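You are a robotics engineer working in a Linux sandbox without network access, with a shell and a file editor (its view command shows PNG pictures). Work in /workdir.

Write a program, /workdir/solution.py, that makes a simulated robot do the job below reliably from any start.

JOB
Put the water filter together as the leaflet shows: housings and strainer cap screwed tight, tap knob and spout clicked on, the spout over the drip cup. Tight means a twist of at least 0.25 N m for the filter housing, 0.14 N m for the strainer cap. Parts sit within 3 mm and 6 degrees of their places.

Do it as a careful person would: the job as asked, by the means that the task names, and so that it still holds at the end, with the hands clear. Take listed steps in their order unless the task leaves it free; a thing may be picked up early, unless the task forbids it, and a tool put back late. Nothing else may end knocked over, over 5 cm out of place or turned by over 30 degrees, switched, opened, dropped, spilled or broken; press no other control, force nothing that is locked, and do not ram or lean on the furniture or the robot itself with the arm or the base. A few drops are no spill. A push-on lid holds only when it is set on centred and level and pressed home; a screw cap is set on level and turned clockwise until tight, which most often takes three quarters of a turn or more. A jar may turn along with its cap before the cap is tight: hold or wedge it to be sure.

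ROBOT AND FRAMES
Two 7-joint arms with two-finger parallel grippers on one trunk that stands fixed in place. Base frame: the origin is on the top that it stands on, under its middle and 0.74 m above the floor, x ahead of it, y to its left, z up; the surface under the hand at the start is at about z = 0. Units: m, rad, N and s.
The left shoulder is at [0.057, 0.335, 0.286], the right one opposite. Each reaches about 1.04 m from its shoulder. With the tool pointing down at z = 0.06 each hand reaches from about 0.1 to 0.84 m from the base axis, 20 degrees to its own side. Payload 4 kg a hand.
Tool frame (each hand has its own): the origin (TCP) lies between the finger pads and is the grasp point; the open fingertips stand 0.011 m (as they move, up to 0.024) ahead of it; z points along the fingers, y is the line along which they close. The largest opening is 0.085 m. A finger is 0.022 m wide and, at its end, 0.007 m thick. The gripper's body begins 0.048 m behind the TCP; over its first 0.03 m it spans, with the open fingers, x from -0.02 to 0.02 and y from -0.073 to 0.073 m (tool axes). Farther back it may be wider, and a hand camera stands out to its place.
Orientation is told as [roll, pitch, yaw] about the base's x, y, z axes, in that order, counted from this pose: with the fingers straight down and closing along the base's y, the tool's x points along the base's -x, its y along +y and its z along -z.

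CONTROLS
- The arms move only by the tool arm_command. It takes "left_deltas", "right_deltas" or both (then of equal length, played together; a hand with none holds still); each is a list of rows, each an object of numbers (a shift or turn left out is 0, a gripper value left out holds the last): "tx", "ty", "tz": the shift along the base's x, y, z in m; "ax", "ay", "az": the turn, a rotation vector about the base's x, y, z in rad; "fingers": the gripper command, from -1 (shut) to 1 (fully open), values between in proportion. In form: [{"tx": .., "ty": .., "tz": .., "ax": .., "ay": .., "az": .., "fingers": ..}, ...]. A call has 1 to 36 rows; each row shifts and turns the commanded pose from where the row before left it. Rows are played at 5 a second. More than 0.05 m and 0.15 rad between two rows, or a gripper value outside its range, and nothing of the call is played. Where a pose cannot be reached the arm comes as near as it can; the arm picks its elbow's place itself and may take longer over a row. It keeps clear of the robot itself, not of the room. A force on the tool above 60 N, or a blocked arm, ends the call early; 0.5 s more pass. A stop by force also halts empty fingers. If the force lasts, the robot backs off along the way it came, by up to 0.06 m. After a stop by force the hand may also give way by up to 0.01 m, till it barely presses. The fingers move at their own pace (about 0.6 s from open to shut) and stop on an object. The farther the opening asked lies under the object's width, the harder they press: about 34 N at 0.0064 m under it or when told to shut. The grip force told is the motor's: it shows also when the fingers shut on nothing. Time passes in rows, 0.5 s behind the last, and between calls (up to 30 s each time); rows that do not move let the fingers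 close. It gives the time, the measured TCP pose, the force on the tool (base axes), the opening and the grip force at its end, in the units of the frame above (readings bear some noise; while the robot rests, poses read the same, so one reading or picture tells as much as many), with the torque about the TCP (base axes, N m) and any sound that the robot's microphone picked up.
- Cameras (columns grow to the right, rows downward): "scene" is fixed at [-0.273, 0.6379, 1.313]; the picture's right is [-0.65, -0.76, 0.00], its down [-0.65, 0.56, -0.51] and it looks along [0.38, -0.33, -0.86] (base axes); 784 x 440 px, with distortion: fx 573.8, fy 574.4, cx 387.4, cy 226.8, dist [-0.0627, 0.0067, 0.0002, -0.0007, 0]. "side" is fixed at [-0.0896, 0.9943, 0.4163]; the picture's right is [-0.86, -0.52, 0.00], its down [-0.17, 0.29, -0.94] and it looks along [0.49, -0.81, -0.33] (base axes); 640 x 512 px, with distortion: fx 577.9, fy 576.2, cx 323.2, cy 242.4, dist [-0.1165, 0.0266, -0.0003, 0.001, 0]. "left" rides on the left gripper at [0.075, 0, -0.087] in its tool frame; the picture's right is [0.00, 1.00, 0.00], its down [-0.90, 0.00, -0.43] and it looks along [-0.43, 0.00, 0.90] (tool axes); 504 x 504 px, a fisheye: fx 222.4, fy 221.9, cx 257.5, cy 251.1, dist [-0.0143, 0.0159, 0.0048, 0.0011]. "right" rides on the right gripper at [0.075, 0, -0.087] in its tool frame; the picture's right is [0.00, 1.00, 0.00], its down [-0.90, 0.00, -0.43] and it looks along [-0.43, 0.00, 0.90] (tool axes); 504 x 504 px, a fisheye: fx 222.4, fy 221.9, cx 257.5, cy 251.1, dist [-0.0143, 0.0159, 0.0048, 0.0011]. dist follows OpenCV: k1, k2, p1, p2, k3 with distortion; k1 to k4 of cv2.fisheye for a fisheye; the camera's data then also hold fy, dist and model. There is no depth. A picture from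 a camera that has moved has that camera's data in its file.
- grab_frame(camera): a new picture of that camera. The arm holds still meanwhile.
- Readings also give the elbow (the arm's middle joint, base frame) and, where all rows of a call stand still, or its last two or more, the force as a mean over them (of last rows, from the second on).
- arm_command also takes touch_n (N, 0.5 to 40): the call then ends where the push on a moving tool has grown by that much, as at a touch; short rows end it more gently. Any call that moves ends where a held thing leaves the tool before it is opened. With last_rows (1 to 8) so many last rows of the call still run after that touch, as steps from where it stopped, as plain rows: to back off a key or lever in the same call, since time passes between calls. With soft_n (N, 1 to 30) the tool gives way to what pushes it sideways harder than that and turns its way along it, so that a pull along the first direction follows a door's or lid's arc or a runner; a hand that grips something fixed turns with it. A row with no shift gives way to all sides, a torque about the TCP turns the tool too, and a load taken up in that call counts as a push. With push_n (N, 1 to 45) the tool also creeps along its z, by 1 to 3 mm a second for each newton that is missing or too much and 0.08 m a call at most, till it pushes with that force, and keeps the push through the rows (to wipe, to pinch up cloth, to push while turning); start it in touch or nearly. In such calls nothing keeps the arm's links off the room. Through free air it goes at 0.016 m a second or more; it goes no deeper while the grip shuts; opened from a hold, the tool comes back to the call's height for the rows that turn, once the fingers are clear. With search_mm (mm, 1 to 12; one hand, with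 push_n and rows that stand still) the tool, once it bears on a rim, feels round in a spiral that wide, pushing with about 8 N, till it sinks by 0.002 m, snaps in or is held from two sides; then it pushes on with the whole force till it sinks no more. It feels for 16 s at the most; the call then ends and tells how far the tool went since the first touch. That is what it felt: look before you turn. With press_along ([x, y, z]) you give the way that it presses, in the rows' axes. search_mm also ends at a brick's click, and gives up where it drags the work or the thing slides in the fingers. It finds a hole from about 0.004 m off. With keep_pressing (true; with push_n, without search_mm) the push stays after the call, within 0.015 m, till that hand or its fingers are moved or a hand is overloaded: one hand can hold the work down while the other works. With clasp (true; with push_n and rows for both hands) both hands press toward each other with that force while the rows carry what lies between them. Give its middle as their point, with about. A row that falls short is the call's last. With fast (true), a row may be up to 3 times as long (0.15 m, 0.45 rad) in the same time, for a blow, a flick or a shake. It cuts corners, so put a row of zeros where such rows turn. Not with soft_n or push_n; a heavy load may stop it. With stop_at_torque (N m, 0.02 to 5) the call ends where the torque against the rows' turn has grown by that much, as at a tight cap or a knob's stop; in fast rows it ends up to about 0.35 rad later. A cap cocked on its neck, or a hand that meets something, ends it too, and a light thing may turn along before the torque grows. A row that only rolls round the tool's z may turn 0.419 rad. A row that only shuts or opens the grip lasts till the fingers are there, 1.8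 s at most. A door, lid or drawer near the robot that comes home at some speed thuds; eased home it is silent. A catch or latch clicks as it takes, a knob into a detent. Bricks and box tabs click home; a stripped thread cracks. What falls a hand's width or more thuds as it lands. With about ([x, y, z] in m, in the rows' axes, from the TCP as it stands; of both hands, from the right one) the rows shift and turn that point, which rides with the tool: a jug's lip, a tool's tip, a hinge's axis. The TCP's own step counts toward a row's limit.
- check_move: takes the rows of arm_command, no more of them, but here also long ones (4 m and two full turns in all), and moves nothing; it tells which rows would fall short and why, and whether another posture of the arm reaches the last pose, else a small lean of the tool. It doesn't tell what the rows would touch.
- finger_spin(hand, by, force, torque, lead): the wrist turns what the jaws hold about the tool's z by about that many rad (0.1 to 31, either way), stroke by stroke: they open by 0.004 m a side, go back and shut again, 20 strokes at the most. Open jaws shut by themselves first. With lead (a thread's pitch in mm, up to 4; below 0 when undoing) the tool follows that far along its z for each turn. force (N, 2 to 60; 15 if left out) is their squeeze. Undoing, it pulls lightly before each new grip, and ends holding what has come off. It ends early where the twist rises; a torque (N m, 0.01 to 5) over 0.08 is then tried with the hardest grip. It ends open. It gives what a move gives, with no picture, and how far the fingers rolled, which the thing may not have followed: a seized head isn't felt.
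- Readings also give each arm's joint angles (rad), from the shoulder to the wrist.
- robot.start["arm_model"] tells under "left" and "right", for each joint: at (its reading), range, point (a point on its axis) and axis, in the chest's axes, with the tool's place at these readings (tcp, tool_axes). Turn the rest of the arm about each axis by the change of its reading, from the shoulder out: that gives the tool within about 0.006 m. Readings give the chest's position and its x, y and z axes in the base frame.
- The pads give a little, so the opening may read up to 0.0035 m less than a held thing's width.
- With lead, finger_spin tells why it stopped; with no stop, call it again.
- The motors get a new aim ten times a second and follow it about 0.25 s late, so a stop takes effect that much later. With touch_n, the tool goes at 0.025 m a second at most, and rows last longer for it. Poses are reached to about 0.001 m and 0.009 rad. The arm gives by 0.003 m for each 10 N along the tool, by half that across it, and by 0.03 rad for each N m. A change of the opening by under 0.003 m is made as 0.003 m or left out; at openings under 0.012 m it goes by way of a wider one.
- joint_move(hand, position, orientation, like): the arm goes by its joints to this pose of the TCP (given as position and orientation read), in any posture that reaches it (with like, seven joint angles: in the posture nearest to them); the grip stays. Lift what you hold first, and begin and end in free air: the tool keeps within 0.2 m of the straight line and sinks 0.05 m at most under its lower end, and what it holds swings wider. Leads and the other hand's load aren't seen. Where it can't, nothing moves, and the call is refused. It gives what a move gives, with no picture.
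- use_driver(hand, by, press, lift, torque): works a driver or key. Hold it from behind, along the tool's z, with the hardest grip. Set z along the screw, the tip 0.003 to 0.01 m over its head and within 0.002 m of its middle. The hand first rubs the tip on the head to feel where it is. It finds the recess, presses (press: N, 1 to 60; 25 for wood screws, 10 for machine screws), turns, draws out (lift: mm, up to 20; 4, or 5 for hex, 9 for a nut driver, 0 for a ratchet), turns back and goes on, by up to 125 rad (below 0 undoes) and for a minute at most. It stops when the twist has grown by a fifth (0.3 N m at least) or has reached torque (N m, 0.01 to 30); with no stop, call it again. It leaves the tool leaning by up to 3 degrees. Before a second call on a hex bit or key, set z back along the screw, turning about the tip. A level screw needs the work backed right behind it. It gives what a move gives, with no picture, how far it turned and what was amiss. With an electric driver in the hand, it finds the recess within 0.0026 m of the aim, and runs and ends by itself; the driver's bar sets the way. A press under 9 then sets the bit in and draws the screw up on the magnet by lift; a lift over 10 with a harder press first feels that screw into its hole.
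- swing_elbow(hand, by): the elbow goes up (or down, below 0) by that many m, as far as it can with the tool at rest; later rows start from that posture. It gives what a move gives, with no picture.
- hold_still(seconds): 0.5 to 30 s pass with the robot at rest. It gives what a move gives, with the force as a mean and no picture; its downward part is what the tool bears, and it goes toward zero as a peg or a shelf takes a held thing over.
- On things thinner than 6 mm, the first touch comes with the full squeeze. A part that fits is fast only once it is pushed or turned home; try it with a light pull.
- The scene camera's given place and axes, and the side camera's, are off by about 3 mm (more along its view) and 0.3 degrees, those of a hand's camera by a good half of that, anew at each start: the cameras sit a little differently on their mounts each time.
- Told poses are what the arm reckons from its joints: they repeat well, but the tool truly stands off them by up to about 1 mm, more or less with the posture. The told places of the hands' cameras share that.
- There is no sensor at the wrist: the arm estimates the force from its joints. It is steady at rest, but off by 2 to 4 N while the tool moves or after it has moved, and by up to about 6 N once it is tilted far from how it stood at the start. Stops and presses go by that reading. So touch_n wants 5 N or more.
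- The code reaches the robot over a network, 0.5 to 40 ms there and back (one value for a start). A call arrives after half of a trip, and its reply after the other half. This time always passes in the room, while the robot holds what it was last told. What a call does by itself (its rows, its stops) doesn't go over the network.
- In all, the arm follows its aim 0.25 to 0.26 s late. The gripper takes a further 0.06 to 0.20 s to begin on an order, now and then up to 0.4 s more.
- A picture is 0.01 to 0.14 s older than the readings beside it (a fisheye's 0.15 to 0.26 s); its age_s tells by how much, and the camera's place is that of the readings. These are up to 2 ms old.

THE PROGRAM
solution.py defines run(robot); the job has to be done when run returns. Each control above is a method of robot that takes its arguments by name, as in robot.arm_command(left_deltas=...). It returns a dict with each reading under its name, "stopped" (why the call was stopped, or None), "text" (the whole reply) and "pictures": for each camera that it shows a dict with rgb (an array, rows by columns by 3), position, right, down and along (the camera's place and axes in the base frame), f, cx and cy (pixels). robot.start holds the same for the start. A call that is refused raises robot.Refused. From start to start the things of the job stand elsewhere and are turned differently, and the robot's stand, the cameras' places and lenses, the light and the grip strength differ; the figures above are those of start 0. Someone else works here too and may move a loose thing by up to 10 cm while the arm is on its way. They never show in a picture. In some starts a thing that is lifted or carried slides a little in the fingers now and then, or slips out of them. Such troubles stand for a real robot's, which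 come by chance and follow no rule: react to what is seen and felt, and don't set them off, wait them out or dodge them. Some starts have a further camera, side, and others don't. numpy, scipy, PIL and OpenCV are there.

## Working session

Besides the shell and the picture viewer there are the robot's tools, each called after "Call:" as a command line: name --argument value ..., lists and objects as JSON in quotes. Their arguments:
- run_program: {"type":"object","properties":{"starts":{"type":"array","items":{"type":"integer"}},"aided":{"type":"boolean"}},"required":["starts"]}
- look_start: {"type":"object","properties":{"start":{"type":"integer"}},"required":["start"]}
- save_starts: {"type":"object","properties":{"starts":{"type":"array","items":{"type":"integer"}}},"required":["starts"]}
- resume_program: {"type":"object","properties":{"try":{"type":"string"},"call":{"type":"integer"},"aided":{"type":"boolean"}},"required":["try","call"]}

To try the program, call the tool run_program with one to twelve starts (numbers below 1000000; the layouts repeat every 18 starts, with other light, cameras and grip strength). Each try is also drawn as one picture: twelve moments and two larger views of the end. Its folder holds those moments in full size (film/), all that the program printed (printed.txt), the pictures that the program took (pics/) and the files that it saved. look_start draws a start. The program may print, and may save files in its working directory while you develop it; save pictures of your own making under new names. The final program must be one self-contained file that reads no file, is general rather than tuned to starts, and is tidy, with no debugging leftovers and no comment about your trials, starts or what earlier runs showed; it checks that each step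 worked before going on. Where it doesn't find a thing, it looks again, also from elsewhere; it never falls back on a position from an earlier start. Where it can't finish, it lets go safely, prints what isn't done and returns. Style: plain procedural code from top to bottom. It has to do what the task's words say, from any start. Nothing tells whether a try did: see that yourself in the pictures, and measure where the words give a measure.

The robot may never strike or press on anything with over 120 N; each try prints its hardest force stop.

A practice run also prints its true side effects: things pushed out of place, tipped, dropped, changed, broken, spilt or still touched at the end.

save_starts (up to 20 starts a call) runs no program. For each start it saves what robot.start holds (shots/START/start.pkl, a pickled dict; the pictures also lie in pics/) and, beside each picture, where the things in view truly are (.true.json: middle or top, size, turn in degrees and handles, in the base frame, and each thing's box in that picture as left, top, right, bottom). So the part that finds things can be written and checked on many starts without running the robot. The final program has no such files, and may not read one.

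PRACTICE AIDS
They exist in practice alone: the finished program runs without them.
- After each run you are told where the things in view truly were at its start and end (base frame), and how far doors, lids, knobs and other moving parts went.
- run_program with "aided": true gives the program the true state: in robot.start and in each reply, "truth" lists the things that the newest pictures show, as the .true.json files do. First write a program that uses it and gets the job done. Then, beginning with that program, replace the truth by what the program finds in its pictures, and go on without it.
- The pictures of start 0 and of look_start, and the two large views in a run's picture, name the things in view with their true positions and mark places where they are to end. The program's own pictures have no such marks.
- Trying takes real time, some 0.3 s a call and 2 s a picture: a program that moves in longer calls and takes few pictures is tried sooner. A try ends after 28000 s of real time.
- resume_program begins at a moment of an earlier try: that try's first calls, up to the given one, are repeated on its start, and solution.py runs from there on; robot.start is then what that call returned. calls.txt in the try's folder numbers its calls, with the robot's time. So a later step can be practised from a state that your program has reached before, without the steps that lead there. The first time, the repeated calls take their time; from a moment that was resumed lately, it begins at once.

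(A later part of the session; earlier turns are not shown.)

View /workdir/dev/a.png

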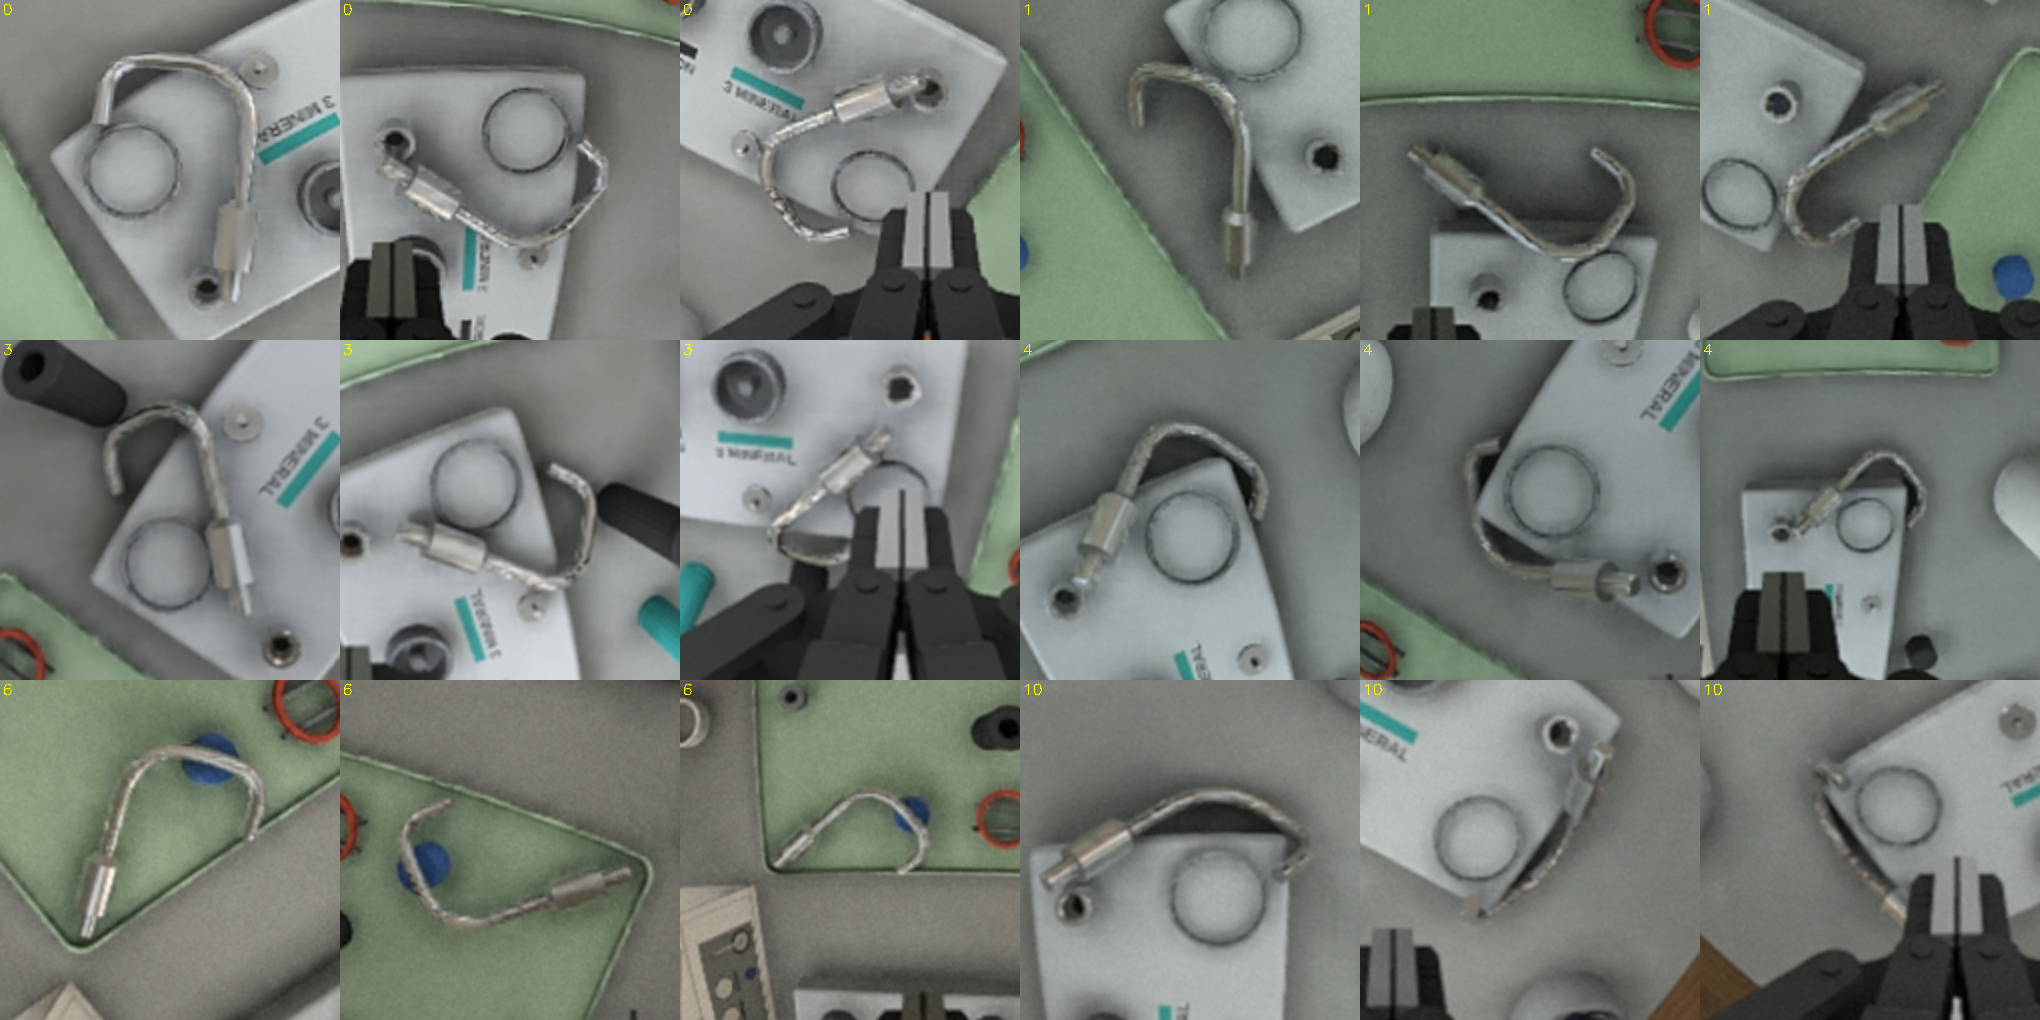

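```bash
cd /workdir; ls src dev; wc -l src/*.py; nproc; free -g
```

```text
dev:
a.png
all.txt
b.png
ba.py
ba2.py
basefit.pkl
build.sh
c.png
crop.py
drops.py
e1.py
e10.py
e11.py
e12.py
e13.py
e2.py
e3.py
e4.py
e5.py
e6.py
e7.py
e8.py
e9.py
ed.py
kin.py
lay.py
leaf.png
leaf.py
lg.sh
lib0.py
lib1.py
m1.py
m2.py
mk.sh
off.py
ov.py
rep.py
s1.py
scene0.png
scene1.png
scene2.png
sheet.py
sp.py
sv.py
t1.py
t10.py
t11.py
t12.py
t13.py
t14.py
t15.py
t1b.py
t2.py
t20.py
t21.py
t22.py
t23.py
t24.py
t25.py
t26.py
t27.py
t28.py
t29.py
t3.py
t30.py
t31.py
t32.py
t33.py
t34.py
t35.py
t36.py
t37.py
t38.py
t39.py
t4.py
t40.py
t41.py
t42.py
t43.py
t44.py
t5.py
t6.py
t7.py
t8.py
t9.py
trk.py
ut.py
v.py
x_drop.py
z_debug.py

src:
a_core.py
b_things.py
c_vision.py
d_find.py
e_move.py
g_plan.py
h_look.py
j_job.py
  200 src/a_core.py
  149 src/b_things.py
  272 src/c_vision.py
  193 src/d_find.py
  179 src/e_move.py
  201 src/g_plan.py
  193 src/h_look.py
  378 src/j_job.py
 1765 total
2
               total        used        free      shared  buff/cache   available
Mem:               3           0           3           0           0           3
Swap:              0           0           0
```

```bash
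cd /workdir; cat src/a_core.py src/b_things.py
```

```text
"""Puts the water filter together, step by step as on its leaflet.

Both hand cameras survey the table. Every thing is found by fitting its outline to the pictures,
and is looked at again just before it is gripped, while it is held and after it is let go.
"""
import itertools

import cv2
import numpy as np
from scipy.spatial.transform import Rotation

X, Y, Z = np.eye(3)
HANDS = ('left', 'right')
DOWN = np.diag([-1., 1., -1.])
FLIP = np.diag([1., -1., -1., 1.])
OPEN = .0853

# What is known of the robot and the room; run() fills it.
W = {}


# ---------------------------------------------------------------- geometry

def unit(v):
    return v / (np.linalg.norm(v, axis=-1, keepdims=True) + 1e-12)


def spin(axis, angle):
    """Rotation matrices about one axis, for any array of angles."""
    cross = np.cross(np.eye(3), axis)
    angle = np.asarray(angle, float)[..., None, None]
    return np.eye(3) + np.sin(angle) * cross + (1 - np.cos(angle)) * (cross @ cross)


def turn(vector):
    return Rotation.from_rotvec(vector).as_matrix()


def turn_between(a, b):
    return Rotation.from_matrix(b @ a.T).as_rotvec()


def circle(n):
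    return np.arange(n) * 2 * np.pi / n


def pose(p=(0, 0, 0), R=np.eye(3)):
    """4 x 4 poses from positions and rotations, which may be stacked."""
    p = np.asarray(p, float)
    T = np.zeros(np.broadcast_shapes(p.shape[:-1], R.shape[:-2]) + (4, 4))
    T[..., :3, :3], T[..., :3, 3], T[..., 3, 3] = R, p, 1
    return T


def carry(T, points):
    """Points given in the frame T, in the frame that T is given in."""
    return np.asarray(points, float) @ np.swapaxes(T[..., :3, :3], -1, -2) + T[..., None, :3, 3]


def shifted(T, shift):
    moved = T.copy()
    moved[..., :3, 3] += shift
    return moved


def raised(T, height):
    return shifted(T, np.multiply.outer(height, Z))


def backed(T, distance):
    """Tool poses drawn back along the fingers."""
    return shifted(T, -T[..., :3, 2] * np.asarray(distance)[..., None])


def apart(a, b):
    return np.linalg.norm(a[..., :3, 3] - b[..., :3, 3], axis=-1)


def box(centre, half, R=np.eye(3)):
    return pose(centre, R), np.array(half, float)


def rod(a, b, radius):
    a, b = np.array(a, float), np.array(b, float)
    axis = unit(b - a)
    side = unit(np.cross(axis, (.3, .5, .7)))
    frame = pose((a + b) / 2, np.c_[side, np.cross(axis, side), axis])
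    return frame, np.array([radius, np.linalg.norm(b - a) / 2])


def post(x, y, low, high, radius):
    return rod((x, y, low), (x, y, high), radius)


def gap(points, solids, far=.12):
    """Distance from each point to the nearest box or rod, negative inside; capped at far."""
    flat = points.reshape(-1, 3).astype(np.float32)
    nearest = np.full(len(flat), far, np.float32)
    for T, half in solids:
        extent = np.abs(T[:3, :3]) @ half[[0, -2, -1]] + far
        near = np.flatnonzero(np.abs(flat[:, 1] - T[1, 3]) < extent[1])
        near = near[(np.abs(flat[near, 0] - T[0, 3]) < extent[0]) & (flat[near, 2] - T[2, 3] < extent[2])]
        local = np.abs(T[:3, :3].T @ (flat[near] - T[:3, 3]).T)
        if len(half) == 2:
            local = np.stack([np.hypot(local[0], local[1]), local[2]])
        out = local - half[:, None]
        distance = np.sqrt((np.maximum(out, 0) ** 2).sum(0)) + np.minimum(out.max(0), 0)
        nearest[near] = np.minimum(nearest[near], distance)
    return nearest.reshape(points.shape[:-1])


# ---------------------------------------------------------------- the robot's build

UPPER_ARM, FOREARM, WRIST, CAMERA = .4208, .3143, .3095, (.075, 0, -.087)
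TRUNK = [post(0, 0, 0, .09, .05), box((-.022, 0, .101), (.099, .032, .013)),
         rod((0, 0, .11), (-.19, 0, .84), .019), post(.06, .33, 0, .34, .05), post(.06, -.33, 0, .34, .05)]


def load_arms(start):
    chest = np.array(start['chest position'])
    W['arm'] = {}
    for hand, side in zip(HANDS, (1, -1)):
        model = start['arm_model'][hand]
        axes = Rotation.from_matrix(np.array(model['tool_axes']).T).as_matrix()
        W['arm'][hand] = dict(at=np.array(model['at']), range=np.array(model['range']),
                              point=chest + model['point'], axis=unit(np.array(model['axis'])),
                              tool=pose(chest + model['tcp'], axes), side=side,
                              shoulder=chest + (.06, .33 * side, 0),
                              sign=np.array([-side, 1, side, 1, side, 1, side]))


def forward(hand, q):
    """The tool's pose and the elbow's place for stacked joint angles."""
    arm = W['arm'][hand]
    T = np.eye(4)
    for i, (point, axis) in enumerate(zip(arm['point'], arm['axis'])):
        R = spin(axis, q[..., i] - arm['at'][i])
        T = T @ pose(point - R @ point, R)
        if i == 3:
            elbow = carry(T, [point])[..., 0, :]
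    return T @ arm['tool'], elbow


def inverse(hand, T):
    """Joint angles with the elbow up, and how far they keep from their limits (below 0: out of reach)."""
    arm = W['arm'][hand]
    R, aim = T[..., :3, :3], T[..., :3, 3]
    for _ in range(3):
        d = aim - WRIST * R[..., 2] - arm['shoulder']
        bend = np.arccos(np.clip(((d * d).sum(-1) - UPPER_ARM ** 2 - FOREARM ** 2) / (2 * UPPER_ARM * FOREARM), -1, 1))
        pan = np.arctan2(d[..., 1], d[..., 0])
        lean = (np.arctan2(np.hypot(d[..., 0], d[..., 1]), d[..., 2])
                - np.arctan2(FOREARM * np.sin(bend), UPPER_ARM + FOREARM * np.cos(bend)))
        rest = np.swapaxes(spin(Z, pan) @ spin(Y, lean + bend), -1, -2) @ R @ np.diag([-1., -1., 1.])
        flip = np.where(rest[..., 0, 2] < 0, -1, 1)
        q = arm['sign'] * np.stack([pan, lean, 0 * pan, bend,
                                    np.arctan2(flip * rest[..., 1, 2], flip * rest[..., 0, 2]),
                                    flip * np.arccos(np.clip(rest[..., 2, 2], -1, 1)),
                                    np.arctan2(flip * rest[..., 2, 1], -flip * rest[..., 2, 0])], -1)
        miss = T[..., :3, 3] - forward(hand, q)[0][..., :3, 3]
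        aim = aim + miss
    slack = np.minimum(q - arm['range'][:, 0], arm['range'][:, 1] - q).min(-1)
    return q, np.minimum(slack, bend - .35) - (np.linalg.norm(miss, axis=-1) > .003)


def tip(width):
    """How far the fingertips stand ahead of the TCP at this opening."""
    return .024 - .057 * (.995 - np.sqrt(1 - (width / .114 - .1) ** 2))


def finger_balls(width):
    """Balls (x, y, z, radius in the tool frame) that cover the two finger pads."""
    y, z = width / 2, tip(width)
    balls = [(x, y + out, z, 0) for x in (-.011, .011) for out in (0, .007)]
    balls += [(x, y + .0035, z - .0035, .0035) for x in (-.0075, 0, .0075)]
    balls += [(x, y + r, z - back, r) for x in (-.0065, .0065) for back, r in ((.011, .005), (.02, .0055), (.029, .0065))]
    return np.array(balls + [(a, -b, c, r) for a, b, c, r in balls])


def hand_balls(width):
    """Balls that cover the finger links, the gripper's body, the camera and the wrist."""
    y, z, wide = width / 2, tip(width), width / OPEN
    knuckle, crank = np.array([y + .017, z - .051]), np.array([.053 + .006 * wide, -.064 - .024 * wide])
    balls = [(x, *place, .0145) for x in (-.004, .004) for place in (knuckle, (knuckle + crank) / 2, crank)]
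    balls += [(0, y + .008, z - .041, .011), (0, .022, -.068, .021), (0, .03, -.092, .024),
              (-.05, .009, -.094, .015), (-.05, .009, -.11, .015), (.055, .026, -.152, .022), (.079, .006, -.1, .023)]
    balls += [(a, -b, c, r) for a, b, c, r in balls]
    balls += [(0, 0, -.068, .021), (.05, 0, -.125, .022), (0, 0, -.122, .042)]
    return np.array(balls + [(0, 0, back, .048) for back in (-.16, -.195, -.23, -.27, -.31)])


def robot_balls(hand, q, balls):
    """Centres and radii of the given tool-frame balls and of balls along the arm, for stacked joint angles."""
    T, elbow = forward(hand, q)
    wrist = T[..., :3, 3] - WRIST * T[..., :3, 2]
    links = [end[..., None, :] + np.linspace(first, 1, 6)[:, None] * (elbow - end)[..., None, :]
             for end, first in ((W['arm'][hand]['shoulder'], .36), (wrist, .16))]
    return np.concatenate([carry(T, balls[:, :3]), *links], -2), np.r_[balls[:, 3], [.058] * 12]


# ---------------------------------------------------------------- the things

# Weights on the logarithms of red, green and blue: the sum drops by about 1 on leaving that colour.
WHITE, PALE, BLACK, GREY = (0, 0, 2.5), (0, 0, 5), (0, -1.4, 0), (0, -2.5, 0)
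RED, TEAL, BLUE, BRASS, GREEN = (1.6, -1.6, 0), (-1.3, .6, .7), (-.6, -1.6, 2.2), (5, 1, -6), (-4, 8, -4)
PAPER, CHROME = (4, 0, 0), (4, -8, 4)


def outline(points, tangent, colour, face=(0, 0, 0), wall=(0, 0, 0), radius=0):
    """Rows of point, tangent, face normal, wall normal, colour and radius.

    A row is an edge in a picture if just one of face and wall is turned to the camera;
    a row with a radius is the side of a tube and always is.
    """
    return np.hstack([np.broadcast_to(np.array(a, float), (len(points), 3)) for a in (points, tangent, face, wall, colour)]
                     + [np.full((len(points), 1), radius)])


def rim(x, y, z, radius, colour, up=1, solid=True, n=28):
    """A circle with the colour inside it, or outside it if the radius is negative."""
    out = spin(Z, circle(n)) @ X
    return outline((x, y, z) + abs(radius) * out, np.sign(radius) * up * np.cross(Z, out), colour, up * Z, out * solid)


def tube(points, radius, colour):
    tangent = unit(np.gradient(points, axis=0))
    return np.vstack([outline(points, way * tangent, colour, radius=radius) for way in (1, -1)])


def drum(low, high, radius, colour):
    axis = np.linspace((0, 0, low + .003), (0, 0, high - .003), max(2, int((high - low) / .006)))
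    rounded = radius - .0003
    return np.vstack([rim(0, 0, high, rounded, colour), rim(0, 0, low, rounded, colour, -1), tube(axis, radius, colour)])


def hoop(z, half, radius, colour):
    """A band around a drum, of which only the near half shows."""
    out, sides = spin(Z, circle(16)) @ X, np.outer(z + np.linspace(-.8, .8, 2 + int(half / .003)) * half, Z)
    return np.vstack([tube(sides, radius, colour)]
                     + [outline((z + up * half) * Z + radius * out, up * np.cross(Z, out), colour, wall=out) for up in (1, -1)])


def panel(x, y, z, half_x, half_y, colour, step, solid=False):
    rows = []
    for out, along in ((X, Y), (Y, -X), (-X, -Y), (-Y, X)):
        depth, length = np.abs([out, along]) @ (half_x, half_y, 0)
        offsets = np.linspace(-1, 1, max(2, int(2 * length / step)))[:, None] * (length - min(step, length) / 2)
        rows.append(outline((x, y, z) + out * depth + offsets * along, along, colour, Z, out * solid))
    return np.vstack(rows)


def reframe(rows, T):
    return np.hstack([carry(T, rows[:, :3]), (rows[:, 3:12].reshape(-1, 3) @ T[:3, :3].T).reshape(-1, 9), rows[:, 12:]])


def round_part(radius, length, rows, sure, **more):
    """sure: from this match on a picture surely shows it. holds: stretches of its axis to grip, with the width there."""
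    half = length / 2
    return dict(dict(radius=radius, half=half, outline=np.vstack(rows), sure=sure, solids=[post(0, 0, -half, half, radius)],
                     holds=[(max(-half, half - .023), half, 2 * radius)], opening=2 * radius + .011), **more)


def cartridge(colour, hole, sure):
    holes = [rim(0, 0, end * .047, .007, hole, end, False, 12) for end in (1, -1)]
    return round_part(.017, .095, [drum(-.047, .047, .0167, colour), *holes], sure, either_way=True)


# Places on the base, in its own frame: x runs along it, and z counts from the table.
DECK = .036
SOCKETS = [(x, .034) for x in (-.12, -.04, .04)]
NECK, TAP, CUP_RING, SPOUT_SOCKET = (-.12, -.05), (.04, -.05), (.13, -.038), (.13, .042)

# The spout's own frame stands at the foot of its stem, and its outlet lies toward -x.
GOOSENECK = np.array([(0, 0, z) for z in np.arange(.06, .1, .006)]
                     + [(-.03 + .03 * np.cos(a), 0, .101 + .03 * np.sin(a)) for a in np.linspace(0, np.pi / 2, 8)]
                     + [(x, 0, .131) for x in np.arange(-.036, -.062, -.006)]
                     + [(-.065 - .015 * np.sin(a), 0, .116 + .015 * np.cos(a)) for a in np.linspace(0, np.pi / 2, 5)]
                     + [(-.08, 0, z) for z in (.11, .104, .098)])
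SPOUT_ON_TRAY = pose((.101, -.06, .004), spin(Y, -.035))
BOARD = pose((.0765, 0, .1325), spin(Y, -np.pi / 3))

# A part's own frame stands at its middle, with z up as it is fitted.
KINDS = {
    'ring': round_part(.0275, .005, [tube(spin(Z, circle(32)) @ X * .025, .003, RED)], .5, either_way=True, opening=.015),
    'sediment cartridge': cartridge(WHITE, BLACK, .55),
    'carbon cartridge': cartridge(BLACK, GREY, .6),
    'mineral cartridge': cartridge(TEAL, BLACK, .45),
    'housing': round_part(.027, .106, [drum(.031, .053, .0272, WHITE), drum(-.053, -.035, .0272, WHITE),
                                       rim(0, 0, -.053, -.0225, WHITE, -1, False)], .45,
                          opaque=[post(0, 0, .034, .05, .0245)], mouth=(-1, .0225, .15)),
    'strainer': round_part(.0085, .032, [hoop(z, .0015, .0085, BRASS) for z in (-.013, 0, .013)], .35,
                           either_way=True, holds=[(-.016, .016, .017)], opening=.025,
                           blurred=hoop(0, .0145, .0088, BRASS), mapped=rim(0, 0, -.006, .011, BRASS, solid=False)),
    'cap': round_part(.018, .03, [drum(-.0145, .0147, .0179, BLACK)], .6, mouth=(-1, .0135, .33)),
    'knob': round_part(.016, .022, [drum(-.0105, .011, .0157, BLUE)], .5, mouth=(-1, .0035, .2)),
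    'cup': round_part(.024, .024, [rim(0, 0, end * .012, radius, WHITE, end, False) for end, radius in ((1, .024), (1, -.0205), (-1, .024))],
                      .52, mouth=(1, .0205, .13), lying=drum(-.012, .012, .024, WHITE)),
    'spout': dict(outline=np.vstack([tube(GOOSENECK, .0044, CHROME), drum(.02, .054, .0105, CHROME)[28:],
                                     rim(0, 0, .0535, .0108, CHROME, solid=False, n=48)]),
                  lying=np.vstack([tube(GOOSENECK, .0044, CHROME), tube(np.outer(np.linspace(.003, .016, 4), Z), .0055, CHROME),
                                   drum(.019, .054, .0105, CHROME)[::2], tube(np.outer(np.linspace(.022, .05, 5), Z), .0105, CHROME)]),
                  radius=.011, half=.068, sure=.4, holds=[(.08, .107, .01), (.02, .052, .022)], opening=.034,
                  solids=[post(0, 0, 0, .056, .0115), post(0, 0, .056, .12, .006), post(-.08, 0, .09, .13, .006),
                          rod((0, 0, .11), (-.02, 0, .131), .007), rod((-.015, 0, .131), (-.08, 0, .131), .006)]),
    'base': dict(outline=np.vstack([panel(0, 0, DECK - .0037, .1667, .0771, PALE, .016, True),
                                    panel(-.04, -.0052, DECK, .0257, .0037, BLACK, .005),
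                                    panel(.04, -.0052, DECK, .0257, .0037, TEAL, .005),
                                    *[rim(*place, .0536, .0182, GREY, solid=False, n=20) for place in SOCKETS],
                                    *[rim(*place, .0497, .0046, WHITE, n=12) for place in SOCKETS],
                                    rim(*NECK, .0575, .0092, GREY, solid=False, n=16),
                                    rim(*CUP_RING, .0388, .028, GREY),
                                    rim(*SPOUT_SOCKET, .052, .0064, BLACK, solid=False, n=16)]),
                 solids=[box((0, 0, DECK / 2), (.1675, .0775, DECK / 2)), *[post(*s, DECK, .054, .022) for s in SOCKETS],
                         post(*NECK, DECK, .058, .014), post(*TAP, DECK, .048, .004), post(*CUP_RING, DECK, .041, .0285),
                         post(*SPOUT_SOCKET, DECK, .053, .011)]),
    'tray': dict(outline=panel(0, 0, .012, .14, .11, GREEN, .016),
                 solids=[box((0, 0, .002), (.14, .11, .002))]
                 + [box((s * .138, 0, .006), (.002, .11, .006)) for s in (1, -1)]
                 + [box((0, s * .108, .006), (.14, .002, .006)) for s in (1, -1)]),
    'rails': dict(solids=[box((0, side * .009, .0085), (.031, .002, .0045)) for side in (1, -1)]),
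    'leaflet': dict(outline=reframe(np.vstack([panel(0, 0, 0, .153, .21, PAPER, .025),
                                               panel(-.1075, -.1005, 0, .0345, .0755, GREY, .008)]), BOARD),
                    solids=[(BOARD @ pose((0, 0, -.06)), np.array([.155, .212, .062]))]),
}


# The leaflet's steps: the part, what it is called, and its pose on the base when it is set on.
STEPS = ([('ring', f'sealing ring {n}', pose((*place, .0385))) for n, place in enumerate(SOCKETS, 1)]
         + [(f'{name} cartridge', f'{name} cartridge', pose((*place, .0835)))
            for name, place in zip(('sediment', 'carbon', 'mineral'), SOCKETS)]
         + [('housing', f'housing {n}', pose((*place, .103))) for n, place in enumerate(SOCKETS, 1)]
         + [('strainer', 'mesh strainer', pose((*NECK, .052))), ('cap', 'strainer cap', pose((*NECK, .064))),
            ('knob', 'tap knob', pose((*TAP, .051))), ('cup', 'drip cup', pose((*CUP_RING, .048))),
            ('spout', 'spout', pose((*SPOUT_SOCKET, .0375), spin(Z, np.pi / 2)))])

# Pitch of each thread and the twist that shows that it is tight; both have the same number of turns.
THREADS, TURNS = {'housing': (.003, .45), 'cap': (.002, .33)}, 3
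CLICKS = ('knob', 'spout')
# How far above its seat a part is let go, where the fingers cannot follow it down.
LET_GO = {'ring': .024, 'strainer': .004}
# A part with a shallow seat that stays higher than this has landed on the seat's rim.
SHORT = {'ring': .003, 'housing': .003, 'cup': .003, 'knob': .004, 'cap': .005}


def solids_of(things, kinds=KINDS):
    return [(thing['pose'] @ T, half) for thing in things if thing['kind'] in kinds
            for T, half in KINDS[thing['kind']]['solids']]
```

```bash
cd /workdir; cat src/c_vision.py
```

```text
# ---------------------------------------------------------------- pictures

def eye(view):
    """The camera's pose, corrected for how it sits on its mount."""
    return view['told'] @ W['mount'][view['hand']]


def project(view, points):
    T = eye(view)
    x, y, z = np.moveaxis((points - T[:3, 3]) @ T[:3, :3], -1, 0)
    off = np.hypot(x, y) + 1e-9
    angle = np.minimum(np.arctan2(off, z), 1.5)
    scale = angle * np.polyval(view['lens'], angle ** 2) / off
    return np.stack([x * scale, y * scale], -1) * view['focus'] + view['middle']


def make_view(picture, hand, readings):
    """A picture with its camera's data, and with a fourth layer that is 0 where it shows the robot."""
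    axes = Rotation.from_matrix(np.c_[picture['right'], picture['down'], picture['along']]).as_matrix()
    view = dict(hand=hand, told=pose(picture['position'], axes), lens=np.r_[picture['dist'][::-1], 1],
                focus=np.array([picture['f'], picture['fy']]), middle=np.array([picture['cx'], picture['cy']]) - .5)
    clear = np.zeros(picture['rgb'].shape[:2], np.uint8)
    cv2.circle(clear, view['middle'].astype(int), int(.475 * len(clear)), 1, -1)
    around = unit(np.array([d for d in itertools.product((-1, 0, 1), repeat=3) if any(d)]))
    for arm in HANDS:
        width = max(readings[arm + '_gripper_width'], 0)
        balls = np.vstack([finger_balls(width), hand_balls(width)])
        balls = balls[balls[:, 2] > (-.09 if arm == hand else -1)]
        for centre, radius in zip(*robot_balls(arm, np.array(readings[arm + '_joint angles']), balls)):
            blot(clear, view, centre + (radius + .001) * around)
    for T, half in TRUNK:
        for z in np.linspace(-1, 1, 12):
            section = around * np.r_[half[[0, -2]], 0] + (0, 0, z * half[-1])
            blot(clear, view, carry(T, np.vstack([section, section + (0, 0, half[-1] / 6 * (z < 1))])))
    view['image'] = np.dstack([picture['rgb'], 255 * cv2.erode(clear, np.ones((3, 3)))])
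    return view


def blot(mask, view, points):
    """Clears the part of the mask that a small convex body covers."""
    T = eye(view)
    if (unit(points - T[:3, 3]) @ T[:3, 2]).max() > .3:
        cv2.fillConvexPoly(mask, cv2.convexHull(project(view, points).round().astype(np.int32)), 0)


def pixels(view, where):
    """The colours at these places in a picture, kept above 0, and how far they are clear of the robot."""
    values = cv2.remap(view['image'], where[..., 0], where[..., 1], cv2.INTER_LINEAR).astype(np.float32)
    return values[..., :3] + 10, values[..., 3] / 255


def sample(view, points):
    return pixels(view, project(view, points).astype(np.float32))


def guise(kind, T, camera):
    """The outline that suits this view: on a map, lying down, or with the strainer's hoops too close to tell apart."""
    sight, lying = camera - T[:3, 3], abs(T[2, 2]) < .75
    name = 'lying' if lying else 'outline'
    if kind == 'strainer':
        spacing = np.linalg.norm(np.cross(sight, T[:3, 2])) / (sight @ sight)
        name = 'mapped' if sight[2] > 9 and not lying else 'blurred' if spacing < 2 or sight @ sight > .35 ** 2 else name
    return KINDS[kind].get(name, KINDS[kind]['outline'])


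def silhouette(kind, T, camera):
    """The edges of a thing as seen from there: their places, outward directions and colours."""
    rows = reframe(guise(kind, T, camera), T)
    back = unit(camera - rows[:, :3])
    facing = (rows[:, 6:9] * back).sum(1)
    shown = (rows[:, 15] > 0) | ((facing > 0) != ((rows[:, 9:12] * back).sum(1) > 0))
    out = np.cross(rows[:, 3:6], back) * np.where((facing > 0) | (rows[:, 15] > 0), 1, -1)[:, None]
    shown &= np.linalg.norm(out, axis=1) > .3
    out = unit(out[shown])
    return rows[shown, :3] + out * rows[shown, 15:], out, rows[shown, 12:15]


def fall(thing, change, colour):
    """How much a change in the picture looks like leaving this colour.

    On chrome, and on a housing in the shade of the hand, any change counts a little.
    """
    amount = (change * colour).sum(-1)
    uncertain = thing['kind'] == 'spout' or (thing['kind'] == 'housing' and 'held' in thing)
    return np.maximum(amount, 2 * np.abs(change[..., 2])) if uncertain else amount


def unhidden(points, camera, solids):
    line_of_sight = points[:, None] + np.geomspace(.006, .3, 22)[:, None] * unit(camera - points)[:, None]
    return (gap(line_of_sight, solids, .002) > .001).all(1)


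def edges(thing, view, reach, others):
    """Looks across the thing's outline, reach pixels each way, for the edge in the picture.

    Gives for each point in plain sight its place, its outward direction, the size of a pixel there,
    how many pixels farther out the edge lies and how clear that edge is.
    """
    camera = eye(view)[:3, 3]
    points, out, colour = silhouette(thing['kind'], thing['pose'], camera)
    distance = np.linalg.norm(camera - points, axis=1)
    own = [(thing['pose'] @ T, half) for T, half in KINDS[thing['kind']].get('opaque', ())]
    keep = unhidden(points, camera, [*others, *own]) & (distance < .7)
    if not keep.any():
        return np.zeros((0, 3)), np.zeros((0, 3)), *np.zeros((3, 0))
    points, out, colour, pixel = points[keep], out[keep], colour[keep], distance[keep] / view['focus'][0]
    steps = np.arange(-reach - 2, reach + 2.1, .5)
    across, clear = sample(view, points[:, None] + steps[:, None] * (out * pixel[:, None])[:, None])
    drop = fall(thing, np.log(across[:, :-6] / across[:, 6:]), colour[:, None])
    change = across[:, 1:-5] - across[:, 5:-1] + across[:, 2:-4] - across[:, 4:-2]
    steps = steps[3:-3]
    level = (across[:, 1:-7] + across[:, 7:-1]) / 2
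    before, top, after = [fall(thing, part / level, colour[:, None]) for part in (change[:, :-2], change[:, 1:-1], change[:, 2:])]
    merit = (top >= np.maximum(before, after)) * np.minimum(top, 1.6) * (1 - .4 * (steps[1:-1] / reach) ** 2)
    i, at = np.arange(len(points)), merit.argmax(1)
    offset = steps[at + 1] + .25 * np.clip((after - before) / np.maximum(2 * top - before - after, 1e-6), -1, 1)[i, at]
    clarity = np.clip(drop[i, at + 1], 0, 1) * (merit[i, at] > 0) * clear[i, at + 1] * clear[i, at + 7]
    keep = clear[:, len(steps) // 2 - 1:len(steps) // 2 + 8].min(1) > .99
    return points[keep], out[keep], pixel[keep], offset[keep], clarity[keep]


def normal_equations(thing, view, reach, others, centre):
    """Least-squares terms for a shift of the thing and a turn about the centre.

    Wild points count little, and so does an offset that all edges share, since blur can cause that.
    """
    points, out, pixel, offset, clarity = edges(thing, view, reach, others)
    J = np.hstack([out, np.cross(points - centre, out)]) / pixel[:, None]
    weight = clarity ** 2 / (1 + (offset / (.35 * reach)) ** 2)
    weighted = J.T * weight - np.outer(weight @ J, weight) / (weight.sum() + 10)
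    return weighted @ J, weighted @ offset


def fit(thing, views, spread, others=(), reaches=(5, 4, 3, 2, 2), frame=None):
    """Moves the thing onto its outline in the pictures, and gives how well it then matches (0 to 1).

    spread tells how far it may be off: shifts along and turns about the axes of frame.
    """
    frame = pose(thing['pose'][:3, 3]) if frame is None else frame
    centre, axes = frame[:3, 3], np.kron(np.eye(2), frame[:3, :3])
    stiffness = axes @ np.diag(1 / np.square(spread)) @ axes.T
    moved = np.zeros(6)
    for reach in reaches:
        terms = [normal_equations(thing, view, reach, others, centre) for view in views]
        step = np.linalg.solve(stiffness + sum(t[0] for t in terms), sum(t[1] for t in terms) - stiffness @ moved)
        thing['pose'] = pose(centre + step[:3], turn(step[3:])) @ shifted(thing['pose'], -centre)
        centre, moved = centre + step[:3], moved + step
    return match(thing, views, others)


def match(thing, views, others=()):
    """The share of the thing's outline that the pictures bear out; what is hardly seen gets little."""
    found = seen = 0
    for view in views:
        _, _, pixel, offset, clarity = edges(thing, view, 2, others)
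        weight = np.minimum(1, .0015 / pixel) ** 2
        found += (weight * clarity * np.exp(-(offset / 1.8) ** 2)).sum()
        seen += weight.sum()
    return found / (seen + 6)


def in_sight(thing, view, others):
    """The share of the thing's outline that this picture could show."""
    return len(edges(thing, view, 2, others)[0]) / (len(silhouette(thing['kind'], thing['pose'], eye(view)[:3, 3])[0]) + 1)


def right_way_round(thing, views, others):
    """Above 0 if the pictures show the part's hollow end, which is dark in its middle, at the end where it should be."""
    spec, T, total = KINDS[thing['kind']], thing['pose'], 0
    mouth, hole, least = spec['mouth']
    radii = np.array([.4 * hole, .6 * hole + .4 * spec['radius']])
    for view, end in itertools.product(views, (1, -1)):
        face = carry(T, radii[:, None, None] * (spin(Z, circle(12)) @ X) + end * spec['half'] * Z)
        camera = eye(view)[:3, 3]
        colours, clear = sample(view, face)
        shown = (clear.min(0) > .99) & unhidden(face[1], camera, others)
        if end * T[:3, 2] @ unit(camera - face[0, 0]) > (.7 if thing['kind'] == 'housing' else .35) and shown.sum() > 6:
            inner, outer = np.median(colours[:, shown, 2], axis=1)
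            total += end * mouth * np.clip(np.log(outer / inner) / least - 1, -1, 1)
    return total


def calibrate(thing, spread, views, others):
    """Finds how the hand cameras sit on their mounts, from views of one thing from many sides."""
    stiffness = np.diag(1 / np.square(np.r_[spread, np.tile((.001, .001, .002, .002, .002, .002), 2)]))
    moved = np.zeros(18)
    for hand, at in zip(HANDS, (6, 12)):
        moved[at:at + 6] = np.r_[W['mount'][hand][:3, 3], turn_between(np.eye(3), W['mount'][hand][:3, :3])]
    for reach in (4, 3, 2, 2, 2):
        A, b = stiffness.copy(), -stiffness @ moved
        centre = thing['pose'][:3, 3]
        for view in views:
            H, g = normal_equations(thing, view, reach, others, centre)
            R, lever = eye(view)[:3, :3], centre - eye(view)[:3, 3]
            J, at = np.eye(6, 18), 6 + 6 * HANDS.index(view['hand'])
            J[:, at:at + 6] = -np.block([[R, np.cross(R.T, lever).T], [np.zeros((3, 3)), R]])
            A, b = A + J.T @ H @ J, b + J.T @ g
        step = np.linalg.solve(A, b)
        moved += step
        thing['pose'] = pose(centre + step[:3], turn(step[3:6]) @ thing['pose'][:3, :3])
        for hand in {view['hand'] for view in views}:
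            at = 6 + 6 * HANDS.index(hand)
            W['mount'][hand] = pose(moved[at:at + 3], turn(moved[at + 3:at + 6]))


# ---------------------------------------------------------------- finding things

# How far a thing may be off, along and about x, y and z, as it stands, lies or leans on something.
STANDING, LYING, ASKEW = (.02, .02, .0002, .0005, .0005, .3), (.02, .02, .001, .015, .015, .3), (.02, .02, .005, .15, .15, .3)


def top_view(scan, height, cell):
    """The scanned area as seen from straight above, sharp for what lies at this height."""
    key = round(height / .006), cell
    if key not in scan['maps']:
        low, high = scan['area']
        cells = np.ceil((high - low) / cell / 6).astype(int)
        x, y = np.meshgrid(*[low[i] + (np.arange(cells[i]) * 6 + 2.5) * cell for i in (0, 1)], indexing='ij')
        points = np.stack([x, y, np.full_like(x, key[0] * .006)], -1)
        size = tuple(6 * cells[::-1])
        total, weights = 0, 1e-9
        for view in scan['views']:
            camera = eye(view)[:3, 3]
            sight = points[:, :, None] + np.linspace(.04, .7, 8)[:, None] * (camera - points)[:, :, None]
            weight = (gap(sight, scan['screens'], .002) > 0).all(-1) * unit(camera - points)[..., 2] ** 5
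            where = cv2.resize(project(view, points).astype(np.float32), size)
            flat, clear = pixels(view, where)
            weight = cv2.resize(weight.astype(np.float32), size) * clear * cv2.blur(clear, (9, 9)) ** 4
            if weight.max() > 0:
                usual = np.median(flat[::4, ::4][weight[::4, ::4] >= .2 * weight[::4, ::4].max()], 0)
                total, weights = total + np.log(flat / usual) * weight[..., None], weights + weight[..., None]
        scan['maps'][key] = cv2.GaussianBlur(total / weights, (0, 0), .6)
    return scan['maps'][key]


def ridges(flat):
    """How much each place stands out as a thin streak, as a chrome tube does on any ground."""
    disc = cv2.getStructuringElement(cv2.MORPH_ELLIPSE, (7, 7))
    return np.minimum(np.maximum(*[cv2.morphologyEx(flat @ np.float32(colour), cv2.MORPH_TOPHAT, disc) for colour in (PALE, (2, -4, 2))]), .5)


def candidates(kind, stances, scan, cell, count, taken=()):
    """The most likely poses of a thing in the scanned area; stances are its poses at x = y = 0."""
    shape = np.array(top_view(scan, 0, cell).shape[:2])
    best, which, levels = np.full(shape, -9, np.float32), np.zeros(shape, int), {}
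    border = int(.36 / cell)
    places = np.dstack([*(scan['area'][0][:, None, None] + cell * np.indices(shape)), np.zeros(shape)])
    unknown = gap(places + .013 * Z, solids_of(W['things'], SEARCH_ORDER) + TRUNK, .01) > .006
    for n, stance in enumerate(stances):
        points, out, colours = silhouette(kind, stance, np.array([.001, .002, 50]))
        chosen = np.linspace(0, len(points) - 1, min(len(points), 60)).astype(int)
        total = np.zeros(shape, np.float32)
        for point, way, colour in zip(points[chosen], out[chosen], colours[chosen]):
            key = round(point[2] / .006), tuple(colour)
            if key not in levels:
                flat = top_view(scan, point[2], cell)
                level = ridges(flat) * unknown if kind == 'spout' else flat @ colour.astype(np.float32)
                levels[key] = np.pad(level, border, 'edge')
            (a, b), (c, d) = [border + np.round(point[:2] / cell + by * way[:2]).astype(int) for by in (-.8, 1.6)]
            drop = levels[key][a:a + shape[0], b:b + shape[1]] - levels[key][c:c + shape[0], d:d + shape[1]]
            total += np.clip(drop, -.3, .8, out=drop)
        total /= len(chosen) + 1
        which[total > best] = n
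        best = np.maximum(best, total)
    best[gap(places + stances[0][:3, 3], taken, .006) < .005] = -9
    found = []
    for _ in range(count):
        i, j = np.unravel_index(best.argmax(), shape)
        if best[i, j] > .08:
            found.append(shifted(stances[which[i, j]], places[i, j]))
        cv2.circle(best, (int(j), int(i)), 8, -9, -1)
    return found
```

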